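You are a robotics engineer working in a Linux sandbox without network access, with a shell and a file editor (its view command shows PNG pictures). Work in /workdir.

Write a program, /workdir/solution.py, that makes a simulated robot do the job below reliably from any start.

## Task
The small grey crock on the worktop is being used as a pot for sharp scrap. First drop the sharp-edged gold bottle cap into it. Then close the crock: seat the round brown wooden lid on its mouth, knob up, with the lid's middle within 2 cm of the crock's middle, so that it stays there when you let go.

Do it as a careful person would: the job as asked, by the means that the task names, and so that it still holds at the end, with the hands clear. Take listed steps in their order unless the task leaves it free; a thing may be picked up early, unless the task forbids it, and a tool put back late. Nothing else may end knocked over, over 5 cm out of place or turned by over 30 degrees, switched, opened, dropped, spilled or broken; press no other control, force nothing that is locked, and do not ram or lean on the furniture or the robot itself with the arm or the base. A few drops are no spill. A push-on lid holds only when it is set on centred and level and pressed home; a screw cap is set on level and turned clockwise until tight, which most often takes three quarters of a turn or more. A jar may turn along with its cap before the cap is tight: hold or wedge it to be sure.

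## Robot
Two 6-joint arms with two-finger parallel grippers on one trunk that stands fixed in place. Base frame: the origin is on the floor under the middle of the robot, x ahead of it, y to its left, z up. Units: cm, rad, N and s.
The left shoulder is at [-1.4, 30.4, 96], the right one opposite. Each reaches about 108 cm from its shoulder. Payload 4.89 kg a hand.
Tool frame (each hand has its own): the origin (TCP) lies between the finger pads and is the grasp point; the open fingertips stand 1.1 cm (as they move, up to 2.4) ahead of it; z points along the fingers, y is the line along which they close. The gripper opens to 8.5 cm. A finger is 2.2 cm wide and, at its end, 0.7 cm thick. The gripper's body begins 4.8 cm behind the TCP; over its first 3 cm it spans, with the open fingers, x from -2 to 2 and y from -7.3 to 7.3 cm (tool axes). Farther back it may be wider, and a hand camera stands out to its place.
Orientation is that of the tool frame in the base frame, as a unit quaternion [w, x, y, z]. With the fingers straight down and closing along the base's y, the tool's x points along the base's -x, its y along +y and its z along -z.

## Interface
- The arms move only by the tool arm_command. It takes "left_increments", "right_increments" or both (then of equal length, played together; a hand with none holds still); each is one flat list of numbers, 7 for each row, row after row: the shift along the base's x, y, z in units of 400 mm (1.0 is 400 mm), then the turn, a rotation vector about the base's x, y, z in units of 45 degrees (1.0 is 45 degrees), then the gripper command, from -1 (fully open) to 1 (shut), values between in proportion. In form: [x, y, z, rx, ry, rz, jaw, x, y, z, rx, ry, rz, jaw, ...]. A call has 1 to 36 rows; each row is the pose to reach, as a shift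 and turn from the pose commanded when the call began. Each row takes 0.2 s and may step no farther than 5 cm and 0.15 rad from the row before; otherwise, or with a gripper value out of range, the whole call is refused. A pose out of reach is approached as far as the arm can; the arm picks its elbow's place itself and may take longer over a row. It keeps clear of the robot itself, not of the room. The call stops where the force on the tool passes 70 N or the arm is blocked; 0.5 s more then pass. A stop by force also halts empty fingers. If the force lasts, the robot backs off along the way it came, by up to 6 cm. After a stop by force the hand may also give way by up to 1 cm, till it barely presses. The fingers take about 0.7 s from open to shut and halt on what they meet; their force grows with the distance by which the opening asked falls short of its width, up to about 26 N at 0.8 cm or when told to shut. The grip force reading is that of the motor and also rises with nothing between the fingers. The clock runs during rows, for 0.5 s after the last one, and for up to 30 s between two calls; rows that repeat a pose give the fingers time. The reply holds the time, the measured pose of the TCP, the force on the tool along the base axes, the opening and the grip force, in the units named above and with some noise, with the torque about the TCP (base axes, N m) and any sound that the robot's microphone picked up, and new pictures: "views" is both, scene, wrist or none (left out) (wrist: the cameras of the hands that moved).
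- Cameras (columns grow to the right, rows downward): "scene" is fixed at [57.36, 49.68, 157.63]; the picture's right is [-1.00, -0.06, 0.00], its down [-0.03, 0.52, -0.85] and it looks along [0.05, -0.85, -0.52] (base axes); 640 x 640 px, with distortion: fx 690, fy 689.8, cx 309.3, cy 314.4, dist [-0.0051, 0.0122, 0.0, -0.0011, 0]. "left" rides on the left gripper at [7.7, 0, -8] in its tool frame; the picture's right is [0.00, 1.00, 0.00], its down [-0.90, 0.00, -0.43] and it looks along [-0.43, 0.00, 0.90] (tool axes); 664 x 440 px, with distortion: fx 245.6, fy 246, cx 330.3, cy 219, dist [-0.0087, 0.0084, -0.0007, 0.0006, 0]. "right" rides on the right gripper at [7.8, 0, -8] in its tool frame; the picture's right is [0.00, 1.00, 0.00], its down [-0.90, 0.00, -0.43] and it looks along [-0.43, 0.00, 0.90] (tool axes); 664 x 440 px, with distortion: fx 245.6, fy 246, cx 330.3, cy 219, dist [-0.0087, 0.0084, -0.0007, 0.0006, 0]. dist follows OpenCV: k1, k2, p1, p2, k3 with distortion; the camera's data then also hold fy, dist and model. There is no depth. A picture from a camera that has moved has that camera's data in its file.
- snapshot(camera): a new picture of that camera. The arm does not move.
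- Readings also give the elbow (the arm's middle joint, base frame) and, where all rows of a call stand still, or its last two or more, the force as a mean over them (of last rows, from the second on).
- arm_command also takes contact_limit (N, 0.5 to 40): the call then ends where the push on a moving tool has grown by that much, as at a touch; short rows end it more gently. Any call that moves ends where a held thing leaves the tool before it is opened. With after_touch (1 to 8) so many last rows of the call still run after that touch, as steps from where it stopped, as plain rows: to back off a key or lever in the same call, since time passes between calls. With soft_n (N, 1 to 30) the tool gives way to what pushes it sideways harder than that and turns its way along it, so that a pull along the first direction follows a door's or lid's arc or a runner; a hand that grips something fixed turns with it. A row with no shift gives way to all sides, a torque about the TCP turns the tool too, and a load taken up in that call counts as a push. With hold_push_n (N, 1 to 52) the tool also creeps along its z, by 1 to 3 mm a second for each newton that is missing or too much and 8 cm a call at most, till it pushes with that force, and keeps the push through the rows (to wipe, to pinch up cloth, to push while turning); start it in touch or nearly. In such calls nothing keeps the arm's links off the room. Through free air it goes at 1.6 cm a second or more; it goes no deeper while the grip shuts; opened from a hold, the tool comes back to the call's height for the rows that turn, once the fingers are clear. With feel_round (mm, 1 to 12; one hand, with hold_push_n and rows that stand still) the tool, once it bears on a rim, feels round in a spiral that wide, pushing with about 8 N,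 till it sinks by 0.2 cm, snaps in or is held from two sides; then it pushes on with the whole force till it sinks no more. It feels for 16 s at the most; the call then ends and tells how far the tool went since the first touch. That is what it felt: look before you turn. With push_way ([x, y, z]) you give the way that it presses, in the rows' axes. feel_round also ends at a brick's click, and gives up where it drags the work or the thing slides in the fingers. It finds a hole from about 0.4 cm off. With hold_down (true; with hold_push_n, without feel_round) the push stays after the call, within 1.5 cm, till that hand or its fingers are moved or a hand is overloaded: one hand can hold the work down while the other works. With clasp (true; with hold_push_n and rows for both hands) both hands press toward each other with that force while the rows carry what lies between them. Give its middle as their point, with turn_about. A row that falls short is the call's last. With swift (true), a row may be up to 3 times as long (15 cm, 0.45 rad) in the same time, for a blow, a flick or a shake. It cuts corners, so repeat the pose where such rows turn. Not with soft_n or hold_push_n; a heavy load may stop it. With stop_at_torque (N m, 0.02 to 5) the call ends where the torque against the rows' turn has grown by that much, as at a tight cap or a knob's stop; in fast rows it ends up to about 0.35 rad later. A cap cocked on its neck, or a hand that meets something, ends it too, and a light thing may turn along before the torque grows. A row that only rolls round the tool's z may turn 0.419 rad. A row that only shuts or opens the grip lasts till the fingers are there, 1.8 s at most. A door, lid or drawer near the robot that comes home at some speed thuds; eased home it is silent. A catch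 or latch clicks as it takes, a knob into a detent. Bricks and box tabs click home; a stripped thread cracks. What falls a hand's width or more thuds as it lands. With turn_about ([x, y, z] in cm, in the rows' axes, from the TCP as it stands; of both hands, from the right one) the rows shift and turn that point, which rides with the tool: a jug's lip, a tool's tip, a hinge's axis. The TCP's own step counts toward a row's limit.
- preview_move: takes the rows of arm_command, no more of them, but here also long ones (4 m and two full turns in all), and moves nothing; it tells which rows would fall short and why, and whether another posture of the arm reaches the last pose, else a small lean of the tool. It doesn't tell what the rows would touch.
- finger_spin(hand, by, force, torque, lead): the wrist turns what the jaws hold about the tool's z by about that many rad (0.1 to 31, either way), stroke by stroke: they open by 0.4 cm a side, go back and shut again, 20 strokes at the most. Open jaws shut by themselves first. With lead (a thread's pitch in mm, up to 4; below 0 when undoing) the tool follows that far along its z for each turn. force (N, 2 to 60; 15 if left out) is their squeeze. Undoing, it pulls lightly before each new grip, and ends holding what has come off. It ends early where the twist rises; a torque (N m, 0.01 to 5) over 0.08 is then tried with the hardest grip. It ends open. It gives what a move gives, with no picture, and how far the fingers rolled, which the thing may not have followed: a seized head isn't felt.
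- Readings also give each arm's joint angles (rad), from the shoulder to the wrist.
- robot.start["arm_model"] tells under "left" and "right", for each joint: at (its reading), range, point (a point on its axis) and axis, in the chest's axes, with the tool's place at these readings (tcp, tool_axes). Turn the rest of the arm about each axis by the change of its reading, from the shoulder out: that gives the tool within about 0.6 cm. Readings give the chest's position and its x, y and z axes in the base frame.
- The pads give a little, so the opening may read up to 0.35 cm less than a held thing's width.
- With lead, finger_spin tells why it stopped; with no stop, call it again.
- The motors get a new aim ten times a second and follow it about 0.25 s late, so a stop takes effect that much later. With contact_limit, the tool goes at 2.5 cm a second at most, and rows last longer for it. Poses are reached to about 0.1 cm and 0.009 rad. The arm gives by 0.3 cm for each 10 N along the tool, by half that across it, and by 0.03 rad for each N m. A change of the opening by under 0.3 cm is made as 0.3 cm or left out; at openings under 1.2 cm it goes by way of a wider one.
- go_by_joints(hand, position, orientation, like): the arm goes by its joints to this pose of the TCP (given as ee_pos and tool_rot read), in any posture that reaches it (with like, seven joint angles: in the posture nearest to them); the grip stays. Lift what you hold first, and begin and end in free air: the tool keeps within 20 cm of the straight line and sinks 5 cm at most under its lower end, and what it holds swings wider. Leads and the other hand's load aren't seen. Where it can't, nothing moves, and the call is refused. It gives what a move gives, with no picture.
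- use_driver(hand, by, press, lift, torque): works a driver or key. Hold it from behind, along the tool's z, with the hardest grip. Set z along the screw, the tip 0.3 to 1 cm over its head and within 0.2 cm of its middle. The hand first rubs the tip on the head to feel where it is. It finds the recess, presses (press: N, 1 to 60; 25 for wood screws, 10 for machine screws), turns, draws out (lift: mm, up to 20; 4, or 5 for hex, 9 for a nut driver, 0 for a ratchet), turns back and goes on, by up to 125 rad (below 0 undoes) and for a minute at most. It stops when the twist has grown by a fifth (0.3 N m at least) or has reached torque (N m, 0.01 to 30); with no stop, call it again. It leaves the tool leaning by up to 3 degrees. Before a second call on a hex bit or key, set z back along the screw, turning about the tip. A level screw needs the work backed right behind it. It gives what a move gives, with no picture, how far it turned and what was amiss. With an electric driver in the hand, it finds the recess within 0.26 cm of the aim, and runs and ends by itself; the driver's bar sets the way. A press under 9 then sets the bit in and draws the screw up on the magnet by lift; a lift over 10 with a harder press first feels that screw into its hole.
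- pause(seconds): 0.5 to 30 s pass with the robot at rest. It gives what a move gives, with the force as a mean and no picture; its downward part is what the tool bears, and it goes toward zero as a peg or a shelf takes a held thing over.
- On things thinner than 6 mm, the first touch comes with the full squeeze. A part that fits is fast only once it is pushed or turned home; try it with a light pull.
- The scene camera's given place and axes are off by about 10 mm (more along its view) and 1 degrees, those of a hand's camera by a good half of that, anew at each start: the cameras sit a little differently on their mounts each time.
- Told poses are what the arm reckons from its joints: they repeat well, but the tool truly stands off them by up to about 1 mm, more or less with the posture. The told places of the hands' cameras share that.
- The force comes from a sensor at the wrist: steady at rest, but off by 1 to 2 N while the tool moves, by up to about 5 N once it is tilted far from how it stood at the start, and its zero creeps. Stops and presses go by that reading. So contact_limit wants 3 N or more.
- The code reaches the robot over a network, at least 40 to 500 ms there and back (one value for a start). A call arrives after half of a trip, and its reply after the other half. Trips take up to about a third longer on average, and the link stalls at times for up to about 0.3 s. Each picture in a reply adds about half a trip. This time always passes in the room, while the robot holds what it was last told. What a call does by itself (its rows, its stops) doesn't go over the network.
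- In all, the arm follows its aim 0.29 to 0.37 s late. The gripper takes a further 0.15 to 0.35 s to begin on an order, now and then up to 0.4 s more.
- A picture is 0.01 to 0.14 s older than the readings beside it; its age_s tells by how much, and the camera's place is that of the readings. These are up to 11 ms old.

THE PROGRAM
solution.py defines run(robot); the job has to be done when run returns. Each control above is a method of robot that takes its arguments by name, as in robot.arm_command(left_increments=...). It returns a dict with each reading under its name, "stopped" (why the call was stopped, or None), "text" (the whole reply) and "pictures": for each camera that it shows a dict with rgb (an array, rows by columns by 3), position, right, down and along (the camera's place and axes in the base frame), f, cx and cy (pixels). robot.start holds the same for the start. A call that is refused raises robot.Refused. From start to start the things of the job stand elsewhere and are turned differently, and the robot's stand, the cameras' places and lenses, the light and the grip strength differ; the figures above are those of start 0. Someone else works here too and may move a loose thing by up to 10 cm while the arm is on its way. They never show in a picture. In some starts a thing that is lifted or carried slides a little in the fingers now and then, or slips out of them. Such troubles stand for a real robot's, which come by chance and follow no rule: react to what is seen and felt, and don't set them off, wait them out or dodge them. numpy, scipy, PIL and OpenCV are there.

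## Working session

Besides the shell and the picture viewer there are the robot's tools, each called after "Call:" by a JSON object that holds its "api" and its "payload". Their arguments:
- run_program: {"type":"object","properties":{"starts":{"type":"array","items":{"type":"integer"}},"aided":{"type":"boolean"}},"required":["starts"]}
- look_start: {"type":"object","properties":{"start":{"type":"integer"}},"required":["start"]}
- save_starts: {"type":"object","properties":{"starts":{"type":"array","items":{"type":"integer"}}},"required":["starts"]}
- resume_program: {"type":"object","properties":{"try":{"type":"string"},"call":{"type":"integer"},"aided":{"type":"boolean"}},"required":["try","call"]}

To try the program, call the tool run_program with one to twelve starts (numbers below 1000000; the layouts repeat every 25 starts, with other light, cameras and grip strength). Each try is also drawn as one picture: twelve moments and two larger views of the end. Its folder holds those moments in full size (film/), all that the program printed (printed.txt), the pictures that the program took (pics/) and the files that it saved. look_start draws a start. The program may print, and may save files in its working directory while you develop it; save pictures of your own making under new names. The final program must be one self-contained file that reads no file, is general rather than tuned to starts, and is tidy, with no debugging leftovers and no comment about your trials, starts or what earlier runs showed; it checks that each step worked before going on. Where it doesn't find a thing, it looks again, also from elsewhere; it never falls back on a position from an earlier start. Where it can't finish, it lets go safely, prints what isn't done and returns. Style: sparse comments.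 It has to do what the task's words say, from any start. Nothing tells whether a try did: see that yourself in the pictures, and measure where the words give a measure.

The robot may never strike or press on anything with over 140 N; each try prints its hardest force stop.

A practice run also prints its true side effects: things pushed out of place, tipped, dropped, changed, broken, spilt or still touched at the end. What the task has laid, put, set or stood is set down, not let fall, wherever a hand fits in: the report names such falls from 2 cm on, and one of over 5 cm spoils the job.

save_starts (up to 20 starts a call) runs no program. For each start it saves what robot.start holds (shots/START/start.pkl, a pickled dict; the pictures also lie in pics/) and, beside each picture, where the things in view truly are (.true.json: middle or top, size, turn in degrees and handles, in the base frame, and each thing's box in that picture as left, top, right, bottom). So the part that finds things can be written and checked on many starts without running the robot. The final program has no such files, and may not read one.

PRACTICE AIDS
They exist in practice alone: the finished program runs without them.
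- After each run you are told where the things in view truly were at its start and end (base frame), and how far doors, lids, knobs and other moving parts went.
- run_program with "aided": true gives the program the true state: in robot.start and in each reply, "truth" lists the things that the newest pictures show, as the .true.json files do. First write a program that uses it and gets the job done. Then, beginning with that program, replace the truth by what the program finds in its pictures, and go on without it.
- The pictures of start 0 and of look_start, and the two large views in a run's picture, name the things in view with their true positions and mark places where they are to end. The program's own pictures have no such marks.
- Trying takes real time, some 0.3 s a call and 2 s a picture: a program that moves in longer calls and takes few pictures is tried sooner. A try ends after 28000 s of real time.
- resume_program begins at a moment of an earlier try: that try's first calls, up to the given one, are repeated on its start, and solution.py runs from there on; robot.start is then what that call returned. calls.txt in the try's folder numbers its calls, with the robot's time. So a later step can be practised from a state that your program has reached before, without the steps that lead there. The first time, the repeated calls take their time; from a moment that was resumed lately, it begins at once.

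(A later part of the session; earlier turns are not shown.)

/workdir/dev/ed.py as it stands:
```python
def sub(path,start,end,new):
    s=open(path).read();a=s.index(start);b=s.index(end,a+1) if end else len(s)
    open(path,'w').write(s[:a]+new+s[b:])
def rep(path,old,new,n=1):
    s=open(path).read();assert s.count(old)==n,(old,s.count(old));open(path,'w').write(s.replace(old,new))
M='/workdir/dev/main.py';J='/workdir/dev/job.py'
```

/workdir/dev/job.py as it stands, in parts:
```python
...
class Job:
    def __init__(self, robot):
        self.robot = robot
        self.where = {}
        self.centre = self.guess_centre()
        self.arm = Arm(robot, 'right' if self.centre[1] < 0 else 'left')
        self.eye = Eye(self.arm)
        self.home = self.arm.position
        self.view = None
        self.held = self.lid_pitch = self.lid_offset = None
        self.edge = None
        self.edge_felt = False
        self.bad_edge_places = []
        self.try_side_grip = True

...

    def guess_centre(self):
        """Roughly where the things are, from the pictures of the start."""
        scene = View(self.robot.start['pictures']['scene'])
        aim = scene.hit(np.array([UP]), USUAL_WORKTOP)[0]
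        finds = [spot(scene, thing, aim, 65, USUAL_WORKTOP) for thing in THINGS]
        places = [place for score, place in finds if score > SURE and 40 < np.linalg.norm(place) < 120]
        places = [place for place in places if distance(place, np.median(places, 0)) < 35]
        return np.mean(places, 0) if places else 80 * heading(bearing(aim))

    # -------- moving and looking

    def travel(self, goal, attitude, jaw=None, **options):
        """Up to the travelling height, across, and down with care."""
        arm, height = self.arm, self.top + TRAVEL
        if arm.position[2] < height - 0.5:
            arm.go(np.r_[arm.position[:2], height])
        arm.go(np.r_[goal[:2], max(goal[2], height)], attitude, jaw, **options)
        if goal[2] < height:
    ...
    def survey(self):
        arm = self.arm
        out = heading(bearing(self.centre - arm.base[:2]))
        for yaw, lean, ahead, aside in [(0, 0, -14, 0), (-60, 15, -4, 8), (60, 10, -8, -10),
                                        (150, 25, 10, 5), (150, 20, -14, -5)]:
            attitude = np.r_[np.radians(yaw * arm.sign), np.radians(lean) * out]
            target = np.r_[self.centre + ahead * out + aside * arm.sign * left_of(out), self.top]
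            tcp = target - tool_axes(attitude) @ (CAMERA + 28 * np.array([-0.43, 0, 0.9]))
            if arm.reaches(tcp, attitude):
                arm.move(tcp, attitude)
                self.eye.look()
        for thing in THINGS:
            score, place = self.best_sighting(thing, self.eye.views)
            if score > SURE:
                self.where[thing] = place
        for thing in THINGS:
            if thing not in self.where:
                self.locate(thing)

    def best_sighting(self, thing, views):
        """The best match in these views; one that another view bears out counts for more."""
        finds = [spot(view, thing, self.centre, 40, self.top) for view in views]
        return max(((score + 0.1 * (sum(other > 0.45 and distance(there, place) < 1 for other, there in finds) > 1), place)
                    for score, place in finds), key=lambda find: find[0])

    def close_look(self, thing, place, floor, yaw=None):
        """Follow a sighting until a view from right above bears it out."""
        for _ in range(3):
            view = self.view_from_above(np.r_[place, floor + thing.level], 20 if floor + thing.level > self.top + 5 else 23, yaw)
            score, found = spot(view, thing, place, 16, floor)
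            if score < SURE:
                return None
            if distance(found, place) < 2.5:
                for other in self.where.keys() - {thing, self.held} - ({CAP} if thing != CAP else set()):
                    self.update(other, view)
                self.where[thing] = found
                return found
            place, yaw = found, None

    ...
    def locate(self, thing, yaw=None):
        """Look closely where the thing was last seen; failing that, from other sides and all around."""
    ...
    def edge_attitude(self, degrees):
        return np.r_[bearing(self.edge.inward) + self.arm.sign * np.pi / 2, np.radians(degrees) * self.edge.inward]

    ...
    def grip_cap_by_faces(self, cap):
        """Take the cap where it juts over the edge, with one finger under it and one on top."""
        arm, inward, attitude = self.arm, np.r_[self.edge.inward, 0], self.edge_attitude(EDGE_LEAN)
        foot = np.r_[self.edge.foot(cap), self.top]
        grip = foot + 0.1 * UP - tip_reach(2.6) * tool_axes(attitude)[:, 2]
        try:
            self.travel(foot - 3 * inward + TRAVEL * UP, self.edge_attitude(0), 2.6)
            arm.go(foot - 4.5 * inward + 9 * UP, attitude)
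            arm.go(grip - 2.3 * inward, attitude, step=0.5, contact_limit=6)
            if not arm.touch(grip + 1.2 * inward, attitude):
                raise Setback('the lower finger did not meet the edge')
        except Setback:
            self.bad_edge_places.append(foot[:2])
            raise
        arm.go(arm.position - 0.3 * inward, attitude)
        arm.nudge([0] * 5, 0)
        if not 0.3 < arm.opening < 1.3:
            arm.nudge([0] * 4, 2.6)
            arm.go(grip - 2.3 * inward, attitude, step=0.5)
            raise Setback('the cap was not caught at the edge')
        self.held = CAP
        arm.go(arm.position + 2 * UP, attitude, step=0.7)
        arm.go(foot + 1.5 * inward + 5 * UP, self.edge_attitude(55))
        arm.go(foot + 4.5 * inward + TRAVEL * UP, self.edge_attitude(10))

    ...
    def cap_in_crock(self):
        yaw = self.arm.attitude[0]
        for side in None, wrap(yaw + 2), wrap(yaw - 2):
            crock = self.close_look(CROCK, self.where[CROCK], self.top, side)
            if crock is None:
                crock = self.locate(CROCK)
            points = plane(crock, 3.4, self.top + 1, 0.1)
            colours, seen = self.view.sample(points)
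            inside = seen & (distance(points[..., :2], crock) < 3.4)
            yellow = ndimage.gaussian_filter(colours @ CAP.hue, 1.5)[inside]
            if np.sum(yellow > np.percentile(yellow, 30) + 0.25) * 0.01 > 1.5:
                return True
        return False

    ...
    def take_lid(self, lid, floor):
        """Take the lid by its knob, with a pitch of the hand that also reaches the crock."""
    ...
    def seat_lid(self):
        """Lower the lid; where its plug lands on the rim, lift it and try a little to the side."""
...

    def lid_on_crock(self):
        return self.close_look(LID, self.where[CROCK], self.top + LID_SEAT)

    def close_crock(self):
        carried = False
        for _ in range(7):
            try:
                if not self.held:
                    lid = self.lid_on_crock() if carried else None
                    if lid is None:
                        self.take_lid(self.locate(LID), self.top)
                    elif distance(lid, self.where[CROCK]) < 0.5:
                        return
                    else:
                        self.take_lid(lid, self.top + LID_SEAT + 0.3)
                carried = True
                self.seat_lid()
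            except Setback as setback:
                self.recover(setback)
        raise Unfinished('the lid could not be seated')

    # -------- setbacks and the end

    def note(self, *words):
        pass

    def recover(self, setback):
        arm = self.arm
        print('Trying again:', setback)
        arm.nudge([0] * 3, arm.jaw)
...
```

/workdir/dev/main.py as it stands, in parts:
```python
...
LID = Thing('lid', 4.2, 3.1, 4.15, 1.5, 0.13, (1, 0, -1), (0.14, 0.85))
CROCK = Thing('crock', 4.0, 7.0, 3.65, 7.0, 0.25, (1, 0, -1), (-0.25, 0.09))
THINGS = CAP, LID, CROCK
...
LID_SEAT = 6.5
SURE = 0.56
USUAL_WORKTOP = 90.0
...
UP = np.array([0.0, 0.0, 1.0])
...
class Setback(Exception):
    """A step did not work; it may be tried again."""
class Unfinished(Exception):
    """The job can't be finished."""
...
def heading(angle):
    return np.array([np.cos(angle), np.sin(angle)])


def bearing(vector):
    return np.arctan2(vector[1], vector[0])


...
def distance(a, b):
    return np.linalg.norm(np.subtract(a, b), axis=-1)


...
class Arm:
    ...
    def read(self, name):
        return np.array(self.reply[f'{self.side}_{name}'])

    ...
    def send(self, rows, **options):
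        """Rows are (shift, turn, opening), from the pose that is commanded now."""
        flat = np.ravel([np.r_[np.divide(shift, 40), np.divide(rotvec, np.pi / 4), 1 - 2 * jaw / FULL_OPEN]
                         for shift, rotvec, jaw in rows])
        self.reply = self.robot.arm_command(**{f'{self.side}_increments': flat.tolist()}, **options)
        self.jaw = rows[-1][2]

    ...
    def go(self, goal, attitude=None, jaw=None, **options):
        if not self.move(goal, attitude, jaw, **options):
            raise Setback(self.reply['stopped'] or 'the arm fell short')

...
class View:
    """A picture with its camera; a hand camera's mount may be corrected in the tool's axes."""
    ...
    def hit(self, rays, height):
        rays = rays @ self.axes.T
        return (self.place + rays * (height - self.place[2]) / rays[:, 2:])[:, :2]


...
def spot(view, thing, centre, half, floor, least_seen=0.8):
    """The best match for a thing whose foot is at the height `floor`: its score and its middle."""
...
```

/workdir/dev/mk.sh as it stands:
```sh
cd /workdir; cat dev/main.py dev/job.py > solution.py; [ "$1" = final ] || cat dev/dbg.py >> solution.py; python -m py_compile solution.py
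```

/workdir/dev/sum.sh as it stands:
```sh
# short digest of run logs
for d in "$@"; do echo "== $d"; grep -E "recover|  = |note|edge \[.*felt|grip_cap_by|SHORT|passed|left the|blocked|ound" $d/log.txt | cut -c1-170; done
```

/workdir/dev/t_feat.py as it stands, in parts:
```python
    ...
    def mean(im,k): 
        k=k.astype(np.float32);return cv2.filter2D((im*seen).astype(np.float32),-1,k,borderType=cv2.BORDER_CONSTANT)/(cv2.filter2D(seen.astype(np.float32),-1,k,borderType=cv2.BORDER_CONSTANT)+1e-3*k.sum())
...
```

Call:
{"api": "run_program", "payload": {"starts": [43,2,0,6,20,23], "aided": true}}

```text
start 43: the program ran to its end; ended at 244 s after 110 calls; force stops 0; side effects: none; picture: runs/018_start43/film.png
truly, at the start (base frame, cm): crown cap middle [63.6, -35.7, 90.3], turned -42.0 degrees; salt crock middle [83.7, -29.7, 93.5], turned -68.0 degrees; salt crock lid middle [66.1, -22.4, 91.5], turned 127.0 degrees; hob four zone key middle [65.9, 5.0, 90.6], slid to -0.0 (shut 0.0, open 0.2); hob three zone key middle [65.9, 9.0, 90.6], slid to -0.0 (shut 0.0, open 0.2); hob two zone key middle [65.9, 13.0, 90.6], slid to -0.0 (shut 0.0, open 0.2); hob one zone key middle [65.9, 17.0, 90.6], slid to -0.0 (shut 0.0, open 0.2); hob minus key middle [65.9, 27.0, 90.6], slid to -0.0 (shut 0.0, open 0.2); hob power key middle [65.9, 31.0, 90.6], slid to -0.0 (shut 0.0, open 0.2); chamois cloth middle [46.7, -80.0, 91.6], its own corners [[50.5, -74.6, 90.3], [46.7, -82.6, 90.3], [50.1, -86.5, 92.9], [40.8, -70.4, 90.5]], 42% lying open
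truly, at the end (base frame, cm): crown cap middle [84.3, -28.3, 90.8], turned -84.0 degrees; salt crock middle [83.7, -29.7, 93.5], turned -68.0 degrees; salt crock lid middle [83.7, -29.8, 98.0], turned 120.0 degrees; hob four zone key middle [65.9, 5.0, 90.6], slid to -0.0 (shut 0.0, open 0.2); hob three zone key middle [65.9, 9.0, 90.6], slid to -0.0 (shut 0.0, open 0.2); hob two zone key middle [65.9, 13.0, 90.6], slid to -0.0 (shut 0.0, open 0.2); hob one zone key middle [65.9, 17.0, 90.6], slid to -0.0 (shut 0.0, open 0.2); black cake tin middle [90.0, -52.0, 92.0], turned 180.0 degrees; hob minus key middle [65.9, 27.0, 90.6], slid to -0.0 (shut 0.0, open 0.2); hob power key middle [65.9, 31.0, 90.6], slid to -0.0 (shut 0.0, open 0.2)
truly, parts that move: hob four zone key slides from 0 (shut) to 2 (open) mm: -0 at the start, -0 to -0 on the way, -0 at the end; hob three zone key slides from 0 (shut) to 2 (open) mm: -0 at the start, -0 to -0 on the way, -0 at the end; hob two zone key slides from 0 (shut) to 2 (open) mm: -0 at the start, -0 to -0 on the way, -0 at the end; hob one zone key slides from 0 (shut) to 2 (open) mm: -0 at the start, -0 to -0 on the way, -0 at the end; hob minus key slides from 0 (shut) to 2 (open) mm: -0 at the start, -0 to -0 on the way, -0 at the end; hob power key slides from 0 (shut) to 2 (open) mm: -0 at the start, -0 to -0 on the way, -0 at the end; hob plus key slides from 0 (shut) to 2 (open) mm: -0 at the start, -0 to -0 on the way, -0 at the end; narrow corner cupboard door turns from 0 (shut) to 90 (open) degrees: 0 at the start, 0 to 0 on the way, 0 at the end
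Trying again: the cap slid out of the fingers
Trying again: stopped in row 1 (right hand): the held thing left the tool; the commanded pose is now the measured one
Done: the cap is in the crock and the lid is seated.

start 2: the program ran to its end; ended at 220 s after 104 calls; force stops 0; side effects: none; picture: runs/018_start2/film.png
truly, at the start (base frame, cm): crown cap middle [73.6, 30.2, 90.3], turned -139.0 degrees; salt crock middle [65.0, 27.2, 93.5], turned 49.0 degrees; salt crock lid middle [64.1, 43.4, 91.5], turned -88.0 degrees; hob four zone key middle [39.5, 53.7, 90.6], slid to -0.0 (shut 0.0, open 0.2); hob three zone key middle [36.7, 56.5, 90.6], slid to -0.0 (shut 0.0, open 0.2); hob two zone key middle [33.9, 59.3, 90.6], slid to -0.0 (shut 0.0, open 0.2); hob one zone key middle [31.0, 62.2, 90.6], slid to -0.0 (shut 0.0, open 0.2); hob plus key middle [26.8, 66.4, 90.6], slid to -0.0 (shut 0.0, open 0.2); hob minus key middle [24.0, 69.2, 90.6], slid to -0.0 (shut 0.0, open 0.2); hob power key middle [21.1, 72.1, 90.6], slid to -0.0 (shut 0.0, open 0.2)
truly, at the end (base frame, cm): salt crock middle [65.0, 27.2, 93.5], turned 49.0 degrees; salt crock lid middle [64.9, 27.4, 98.0], turned -169.0 degrees; hob four zone key middle [39.5, 53.7, 90.6], slid to -0.0 (shut 0.0, open 0.2); hob three zone key middle [36.7, 56.5, 90.6], slid to -0.0 (shut 0.0, open 0.2); hob two zone key middle [33.9, 59.3, 90.6], slid to -0.0 (shut 0.0, open 0.2); hob plus key middle [26.8, 66.4, 90.6], slid to -0.0 (shut 0.0, open 0.2); cork middle [80.0, 58.6, 91.2], turned -135.0 degrees; hob minus key middle [24.0, 69.2, 90.6], slid to -0.0 (shut 0.0, open 0.2)
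truly, parts that move: hob four zone key slides from 0 (shut) to 2 (open) mm: -0 at the start, -0 to -0 on the way, -0 at the end; hob three zone key slides from 0 (shut) to 2 (open) mm: -0 at the start, -0 to -0 on the way, -0 at the end; hob two zone key slides from 0 (shut) to 2 (open) mm: -0 at the start, -0 to -0 on the way, -0 at the end; hob one zone key slides from 0 (shut) to 2 (open) mm: -0 at the start, -0 to -0 on the way, -0 at the end; hob plus key slides from 0 (shut) to 2 (open) mm: -0 at the start, -0 to -0 on the way, -0 at the end; hob minus key slides from 0 (shut) to 2 (open) mm: -0 at the start, -0 to -0 on the way, -0 at the end; hob power key slides from 0 (shut) to 2 (open) mm: -0 at the start, -0 to -0 on the way, -0 at the end; narrow corner cupboard door turns from 0 (shut) to 90 (open) degrees: 0 at the start, 0 to 0 on the way, 0 at the end
Trying again: the cap slid out of the fingers
Trying again: the lid is not where it was
Done: the cap is in the crock and the lid is seated.

start 0: the program ran to its end; ended at 166 s after 75 calls; force stops 0; side effects: none; picture: runs/018_start0/film.png
truly, at the start (base frame, cm): crown cap middle [90.2, -18.7, 90.3], turned 87.0 degrees; salt crock middle [77.8, -32.5, 93.5], turned -93.0 degrees; salt crock lid middle [94.1, -29.7, 91.5], turned -96.0 degrees; hob four zone key middle [70.9, 5.0, 90.6], slid to -0.0 (shut 0.0, open 0.2); hob three zone key middle [70.9, 9.0, 90.6], slid to -0.0 (shut 0.0, open 0.2); hob two zone key middle [70.9, 13.0, 90.6], slid to -0.0 (shut 0.0, open 0.2)
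truly, at the end (base frame, cm): crown cap middle [77.8, -32.3, 90.8], turned -86.0 degrees; salt crock middle [77.8, -32.5, 93.5], turned -93.0 degrees; salt crock lid middle [77.8, -32.4, 98.0], turned -95.0 degrees; hob four zone key middle [70.9, 5.0, 90.6], slid to -0.0 (shut 0.0, open 0.2); hob three zone key middle [70.9, 9.0, 90.6], slid to -0.0 (shut 0.0, open 0.2); hob two zone key middle [70.9, 13.0, 90.6], slid to -0.0 (shut 0.0, open 0.2)
truly, parts that move: hob four zone key slides from 0 (shut) to 2 (open) mm: -0 at the start, -0 to -0 on the way, -0 at the end; hob three zone key slides from 0 (shut) to 2 (open) mm: -0 at the start, -0 to -0 on the way, -0 at the end; hob two zone key slides from 0 (shut) to 2 (open) mm: -0 at the start, -0 to -0 on the way, -0 at the end; hob one zone key slides from 0 (shut) to 2 (open) mm: -0 at the start, -0 to -0 on the way, -0 at the end; hob plus key slides from 0 (shut) to 2 (open) mm: -0 at the start, -0 to -0 on the way, -0 at the end; narrow corner cupboard door turns from 0 (shut) to 90 (open) degrees: 0 at the start, 0 to 0 on the way, 0 at the end
Done: the cap is in the crock and the lid is seated.

start 6: the program ran to its end; ended at 257 s after 111 calls; force stops 0; side effects: none; picture: runs/018_start6/film.png
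truly, at the start (base frame, cm): crown cap middle [77.7, 38.8, 90.3], turned -132.0 degrees; salt crock middle [80.5, 53.2, 93.5], turned -86.0 degrees; salt crock lid middle [62.2, 34.9, 91.5], turned 15.0 degrees; hob four zone key middle [43.1, 57.2, 90.6], slid to -0.0 (shut 0.0, open 0.2); hob three zone key middle [40.2, 60.0, 90.6], slid to -0.0 (shut 0.0, open 0.2)
truly, at the end (base frame, cm): salt crock middle [80.5, 53.2, 93.5], turned -86.0 degrees; salt crock lid middle [80.6, 53.4, 98.0], turned 29.0 degrees; hob four zone key middle [43.1, 57.2, 90.6], slid to -0.0 (shut 0.0, open 0.2); hob three zone key middle [40.2, 60.0, 90.6], slid to -0.0 (shut 0.0, open 0.2); hob two zone key middle [37.4, 62.9, 90.6], slid to -0.0 (shut 0.0, open 0.2); hob one zone key middle [34.6, 65.7, 90.6], slid to -0.0 (shut 0.0, open 0.2); hob plus key middle [30.3, 69.9, 90.6], slid to -0.0 (shut 0.0, open 0.2); cork middle [83.5, 62.2, 91.2], turned -135.0 degrees; hob minus key middle [27.5, 72.8, 90.6], slid to -0.0 (shut 0.0, open 0.2)
truly, parts that move: hob four zone key slides from 0 (shut) to 2 (open) mm: -0 at the start, -0 to -0 on the way, -0 at the end; hob three zone key slides from 0 (shut) to 2 (open) mm: -0 at the start, -0 to -0 on the way, -0 at the end; hob two zone key slides from 0 (shut) to 2 (open) mm: -0 at the start, -0 to -0 on the way, -0 at the end; hob one zone key slides from 0 (shut) to 2 (open) mm: -0 at the start, -0 to -0 on the way, -0 at the end; hob plus key slides from 0 (shut) to 2 (open) mm: -0 at the start, -0 to -0 on the way, -0 at the end; hob minus key slides from 0 (shut) to 2 (open) mm: -0 at the start, -0 to -0 on the way, -0 at the end; hob power key slides from 0 (shut) to 2 (open) mm: -0 at the start, -0 to -0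 on the way, -0 at the end; narrow corner cupboard door turns from 0 (shut) to 90 (open) degrees: 0 at the start, 0 to 0 on the way, 0 at the end
Trying again: the cap slid out of the fingers
Trying again: stopped in row 1 (left hand): the held thing left the tool; the commanded pose is now the measured one
Done: the cap is in the crock and the lid is seated.

start 20: the program ran to its end; ended at 118 s after 52 calls; force stops 0; side effects: none; picture: runs/018_start20/film.png
truly, at the start (base frame, cm): crown cap middle [68.6, -13.3, 90.3], turned 134.0 degrees; salt crock middle [86.2, -32.4, 93.5], turned -158.0 degrees; salt crock lid middle [69.3, -22.9, 91.5], turned -56.0 degrees; hob four zone key middle [70.9, 5.0, 90.6], slid to -0.0 (shut 0.0, open 0.2); hob three zone key middle [70.9, 9.0, 90.6], slid to -0.0 (shut 0.0, open 0.2); hob two zone key middle [70.9, 13.0, 90.6], slid to -0.0 (shut 0.0, open 0.2); hob one zone key middle [70.9, 17.0, 90.6], slid to -0.0 (shut 0.0, open 0.2)
truly, at the end (base frame, cm): crown cap middle [86.0, -32.3, 90.8], turned -124.0 degrees; salt crock middle [86.2, -32.4, 93.5], turned -158.0 degrees; salt crock lid middle [86.2, -32.4, 98.0], turned -60.0 degrees; hob four zone key middle [70.9, 5.0, 90.6], slid to -0.0 (shut 0.0, open 0.2); hob three zone key middle [70.9, 9.0, 90.6], slid to -0.0 (shut 0.0, open 0.2); black cake tin middle [95.0, -52.0, 92.0], turned -180.0 degrees; hob two zone key middle [70.9, 13.0, 90.6], slid to -0.0 (shut 0.0, open 0.2); hob one zone key middle [70.9, 17.0, 90.6], slid to -0.0 (shut 0.0, open 0.2)
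truly, parts that move: hob four zone key slides from 0 (shut) to 2 (open) mm: -0 at the start, -0 to -0 on the way, -0 at the end; hob three zone key slides from 0 (shut) to 2 (open) mm: -0 at the start, -0 to -0 on the way, -0 at the end; hob two zone key slides from 0 (shut) to 2 (open) mm: -0 at the start, -0 to -0 on the way, -0 at the end; hob one zone key slides from 0 (shut) to 2 (open) mm: -0 at the start, -0 to -0 on the way, -0 at the end; hob plus key slides from 0 (shut) to 2 (open) mm: -0 at the start, -0 to -0 on the way, -0 at the end; hob minus key slides from 0 (shut) to 2 (open) mm: -0 at the start, -0 to -0 on the way, -0 at the end; hob power key slides from 0 (shut) to 2 (open) mm: -0 at the start, -0 to -0 on the way, -0 at the end
Done: the cap is in the crock and the lid is seated.

start 23: the program ran to its end; ended at 275 s after 126 calls; force stops 0; side effects: none; picture: runs/018_start23/film.png
truly, at the start (base frame, cm): crown cap middle [71.3, -29.7, 90.3], turned -71.0 degrees; salt crock middle [72.0, -19.0, 93.5], turned 86.0 degrees; salt crock lid middle [61.3, -22.6, 91.5], turned -7.0 degrees; hob four zone key middle [65.9, 5.0, 90.6], slid to -0.0 (shut 0.0, open 0.2); hob three zone key middle [65.9, 9.0, 90.6], slid to -0.0 (shut 0.0, open 0.2); hob two zone key middle [65.9, 13.0, 90.6], slid to -0.0 (shut 0.0, open 0.2); hob one zone key middle [65.9, 17.0, 90.6], slid to -0.0 (shut 0.0, open 0.2); hob plus key middle [65.9, 23.0, 90.6], slid to -0.0 (shut 0.0, open 0.2); hob minus key middle [65.9, 27.0, 90.6], slid to -0.0 (shut 0.0, open 0.2); hob power key middle [65.9, 31.0, 90.6], slid to -0.0 (shut 0.0, open 0.2)
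truly, at the end (base frame, cm): crown cap middle [72.4, -17.5, 90.8], turned 1.0 degrees; salt crock middle [72.0, -19.0, 93.5], turned 86.0 degrees; salt crock lid middle [72.0, -19.0, 98.0], turned -6.0 degrees; hob four zone key middle [65.9, 5.0, 90.6], slid to -0.0 (shut 0.0, open 0.2); hob three zone key middle [65.9, 9.0, 90.6], slid to -0.0 (shut 0.0, open 0.2); hob two zone key middle [65.9, 13.0, 90.6], slid to -0.0 (shut 0.0, open 0.2); hob one zone key middle [65.9, 17.0, 90.6], slid to -0.0 (shut 0.0, open 0.2); hob plus key middle [65.9, 23.0, 90.6], slid to -0.0 (shut 0.0, open 0.2); hob minus key middle [65.9, 27.0, 90.6], slid to -0.0 (shut 0.0, open 0.2); hob power key middle [65.9, 31.0, 90.6], slid to -0.0 (shut 0.0, open 0.2)
truly, parts that move: hob four zone key slides from 0 (shut) to 2 (open) mm: -0 at the start, -0 to -0 on the way, -0 at the end; hob three zone key slides from 0 (shut) to 2 (open) mm: -0 at the start, -0 to -0 on the way, -0 at the end; hob two zone key slides from 0 (shut) to 2 (open) mm: -0 at the start, -0 to -0 on the way, -0 at the end; hob one zone key slides from 0 (shut) to 2 (open) mm: -0 at the start, -0 to -0 on the way, -0 at the end; hob plus key slides from 0 (shut) to 2 (open) mm: -0 at the start, -0 to -0 on the way, -0 at the end; hob minus key slides from 0 (shut) to 2 (open) mm: -0 at the start, -0 to -0 on the way, -0 at the end; hob power key slides from 0 (shut) to 2 (open) mm: -0 at the start, -0 to -0 on the way, -0 at the end; narrow corner cupboard door turns from 0 (shut) to 90 (open) degrees: 0 at the start, 0 to 0 on the way, 0 at the end
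Trying again: the cap slid out of the fingers
Trying again: stopped in row 3 (right hand): the held thing left the tool; the commanded pose is now the measured one
Trying again: stopped in row 3 (right hand): the held thing left the tool; the commanded pose is now the measured one
Done: the cap is in the crock and the lid is seated.
```

```bash
cd /workdir && sh dev/sum.sh runs/018_start*; grep -n -B6 -A14 "recover stopped" runs/018_start43/log.txt | cut -c1-190
```

```text
== runs/018_start0
  = None
  = None
  = (-1, 0) [ 0. 12.  0.] 1.9 [ 77.22 -18.65] False
  = [-0.35  0.   -0.  ]
 > grip_cap_by_sides [ 77.25 -18.6 ] [-0.35  0.   -0.  ]
  = True
  note rise [0. 0.] [ 0.01 -0.04 -0.04]
== runs/018_start2
  = [-2.44 -0.   -0.  ]
 > grip_cap_by_sides [73.63 30.14] [-2.44 -0.   -0.  ]
     mv 36.5 [73.6  30.16 92.69] [-140    0    0] w 2.75 0.0 F [-0.3, 0.3, -0.5] stopped in row 9 (left hand): the held thing left the tool; the commanded p 
 > recover the cap slid out of the fingers
  = (-1, -1) [  0. -10.  -0.] 4.2 [73.63 20.19] False
  = (-1, 0) [-45.   0.  -0.] 4.2 [67.24 14.85] True
 > grip_cap_by_faces [67.4  14.88]
  = True
 > recover the lid is not where it was
  note rise [0. 0.] [0.02 0.02 0.  ]
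== runs/018_start20
  = [1.05 0.   0.  ]
 > grip_cap_by_sides [ 68.57 -13.32] [1.05 0.   0.  ]
  = True
  note rise [0. 0.] [0.04 0.01 0.06]
== runs/018_start23
  = [ 2.09 -0.    0.  ]
 > grip_cap_by_sides [ 71.23 -29.68] [ 2.09 -0.    0.  ]
     mv 42.1 [ 71.24 -29.68  92.82] [120   0   0] w 3.72 0.1 F [0.1, 0.0, -0.3] stopped in row 12 (right hand): the held thing left the tool; the commanded 
 > recover the cap slid out of the fingers
  = (-1, -1) [-135.    8.    8.] 1.9 [ 70.23 -30.68] False
  = (-1, 0) [0. 0. 0.] 1.9 [ 58.18 -30.7 ] True
 > grip_cap_by_faces [ 58.06 -30.66]
  = True
     mv 205.9 [ 60.98 -22.48 103.02] [160  11  -4] w 0.0 34.7 F [0.6, -0.4, 0.2] stopped in row 3 (right hand): the held thing left the tool; the commanded  
 > recover stopped in row 3 (right hand): the held thing left the tool; the commanded pose is now the measured one
     mv 230.6 [ 61.05 -22.58 103.07] [160  11  -4] w 0.0 34.8 F [0.6, 0.2, 0.1] stopped in row 3 (right hand): the held thing left the tool; the commanded  
 > recover stopped in row 3 (right hand): the held thing left the tool; the commanded pose is now the measured one
  note rise [0. 0.] [ 0.03 -0.01 -0.01]
== runs/018_start43
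  = [ 2.44 -0.    0.  ]
 > grip_cap_by_sides [ 63.56 -35.65] [ 2.44 -0.    0.  ]
     mv 44.6 [ 63.56 -35.6   92.62] [140   0   0] w 3.12 2.2 F [0.2, 0.4, -0.5] stopped in row 9 (right hand): the held thing left the tool; the commanded  
 > recover the cap slid out of the fingers
  = (-1, 0) [0. 0. 0.] 1.9 [ 57.66 -35.64] True
 > grip_cap_by_faces [ 58.24 -35.57]
  = True
     mv 182.3 [ 66.24 -22.49 103.23] [160  11  -4] w 0.0 23.4 F [0.3, 0.7, -1.5] stopped in row 1 (right hand): the held thing left the tool; the commanded  
 > recover stopped in row 1 (right hand): the held thing left the tool; the commanded pose is now the measured one
  note rise [0. 0.] [ 0.01 -0.06  0.53]
  note rise [0.22 0.  ] [0.25 0.03 0.52]
  note rise [-0.22  0.  ] [-0.28  0.02  0.43]
  note rise [0.11 0.19] [0.09 0.18 0.49]
  note rise [-0.11 -0.19] [-0.13 -0.18 -0.  ]
== runs/018_start6
  = [-2.44 -0.   -0.  ]
 > grip_cap_by_sides [77.76 38.79] [-2.44 -0.   -0.  ]
     mv 40.4 [77.75 38.78 93.01] [-140    0    0] w 2.68 0.1 F [0.0, 0.5, 0.2] stopped in row 8 (left hand): the held thing left the tool; the commanded p 
 > recover the cap slid out of the fingers
  = (-1, 0) [-135.    0.    0.] 1.9 [74.08 35.35] False
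  = (-1, 0) [-135.    0.    0.] 1.9 [64.2  25.35] True
 > grip_cap_by_faces [64.12 25.18]
  = True
     mv 210.2 [ 62.24  35.07 103.13] [-159   11    5] w 0.0 15.4 F [0.0, -0.4, 0.0] stopped in row 1 (left hand): the held thing left the tool; the commanded p 
 > recover stopped in row 1 (left hand): the held thing left the tool; the commanded pose is now the measured one
  note rise [0. 0.] [ 0.01 -0.   -0.01]
124-     mv 177.8 [ 65.84 -22.26  94.45] [160  11  -4] w 1.8 30.1 F [0.1, 0.5, -1.1]  
125-     mv 179.7 [ 65.86 -22.33  95.88] [160  11  -4] w 1.8 29.9 F [0.5, 0.2, -2.7]  
126- > seat_lid
127- > locate crock 2.79
128-     mv 181.3 [ 65.88 -22.33 103.  ] [160  11  -4] w 1.44 1.6 F [0.1, -0.4, -1.3]  
129-     mv 182.3 [ 66.24 -22.49 103.23] [160  11  -4] w 0.0 23.4 F [0.3, 0.7, -1.5] stopped in row 1 (right hand): the held thing left the tool; the commanded  
130: > recover stopped in row 1 (right hand): the held thing left the tool; the commanded pose is now the measured one
131-     mv 183.9 [ 66.24 -22.49 103.23] [160  11  -4] w 0.0 23.0 F [0.4, 0.5, -1.8]  
132-     mv 186.0 [ 66.24 -22.49 103.23] [160  11  -4] w 1.48 0.2 F [0.7, 0.8, -1.9]  
133- > lid_on_crock
134-     mv 188.1 [ 76.74 -27.07 109.2 ] [160   6  -2] w 8.52 0.0 F [0.2, 1.0, -1.4]  
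135-    spot 15 lid 16 0.43 [ 69.15 -24.42] err [ 2.95 -2.12] z 91.5 0
136- > locate lid
137-     mv 191.0 [ 59.02 -19.83 105.83] [160   6  -2] w 8.52 0.1 F [0.1, -0.1, -0.7]  
138-    spot 16 lid 16 0.89 [ 66.24 -22.31] err [ 0.04 -0.01] z 91.5 0
139-    spot 16 crock 12 0.08 [ 73.56 -26.66] err [-10.14   3.04] z 93.5 0
140- > take_lid [ 66.24 -22.31] 89.98
141- > room
142-     mv 193.5 [ 65.92 -22.21 102.97] [160  11  -4] w 4.51 0.1 F [-0.7, 1.3, -1.7]  
143-     mv 196.7 [ 65.94 -22.21  97.54] [160  12  -4] w 4.51 0.1 F [-0.8, 0.3, -1.0]  
144-    spot 17 lid 3 0.92 [ 66.23 -22.38] err [ 0.03 -0.08] z 91.5 0
```

```bash
cd /workdir && python - <<'E'
exec(open('dev/ed.py').read())
rep(J,"""        arm.go(arm.position + 2 * UP, attitude, step=0.7)
        arm.go(foot + 1.5 * inward + 5 * UP, self.edge_attitude(55))
        arm.go(foot + 4.5""","""        arm.send([(rise * UP + ahead * inward, np.zeros(3), 0) for rise, ahead in [(0.8, 0), (1.6, 0), (2.3, 1.5), (3, 3)]])
        if arm.reply['stopped']:
            raise Setback('the cap slid out of the fingers')
        arm.go(foot + 4.5""")
sub(J,"    def guess_centre(self):","    # -------- moving and looking",'''    def guess_places(self):
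        """Roughly where the things are, from the scene camera's picture of the start."""
        scene = View(self.robot.start['pictures']['scene'])
        aim = scene.hit(np.array([UP]), USUAL_WORKTOP)[0]
        finds = {thing: spot(scene, thing, aim, 65, USUAL_WORKTOP) for thing in THINGS}
        hints = {thing: place for thing, (score, place) in finds.items() if score > SURE and 40 < np.linalg.norm(place) < 120}
        places = list(hints.values())
        places = [place for place in places if distance(place, np.median(places, 0)) < 35]
        return hints, np.mean(places, 0) if places else 80 * heading(bearing(aim))

''')
rep(J,"self.centre = self.guess_centre()","self.hints, self.centre = self.guess_places()")
sub(J,"        for thing in THINGS:\n            score, place = self.best_sighting","    def close_look",'''        for thing in THINGS:
            score, place = self.best_sighting(thing)
            if score > SURE:
                self.where[thing] = place
        for thing in THINGS:
            if thing not in self.where:
                self.locate(thing)

    def best_sighting(self, thing):
        """The best match in the survey; one that the scene camera or another view bears out counts for more."""
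        finds = [spot(view, thing, self.centre, 40, self.top) for view in self.eye.views]

        def merit(score, place):
            hinted = thing in self.hints and distance(place, self.hints[thing]) < 6
            repeated = sum(other > 0.45 and distance(there, place) < 1 for other, there in finds) > 1
            return score + 0.15 * hinted + 0.1 * repeated

        return max(((merit(*find), find[1]) for find in finds), key=lambda find: find[0])

''')
rep(J,"""            if np.sum(yellow""","""            self.note('yellow', np.sum(yellow > np.percentile(yellow, 30) + 0.25) * 0.01, np.percentile(yellow, 95) - np.percentile(yellow, 30))
            if np.sum(yellow""")
sub(J,"    def lid_on_crock(self):","    # -------- setbacks",'''    def lid_on_crock(self):
        return self.close_look(LID, self.where[CROCK], self.top + LID_SEAT)

    def close_crock(self):
        carried = False
        for _ in range(9):
            try:
                if not self.held:
                    lid = self.lid_on_crock() if carried else None
                    if lid is None:
                        self.take_lid(self.locate(LID), self.top)
                    else:
                        self.take_lid(lid, self.top + LID_SEAT + 0.3)
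                carried = True
                self.seat_lid()
                lid = self.lid_on_crock()
                if lid is not None and distance(lid, self.where[CROCK]) < 0.6:
                    return
            except Setback as setback:
                self.recover(setback)
        raise Unfinished('the lid could not be seated')

''')
E
sh dev/mk.sh
```

```text
(no output)
```

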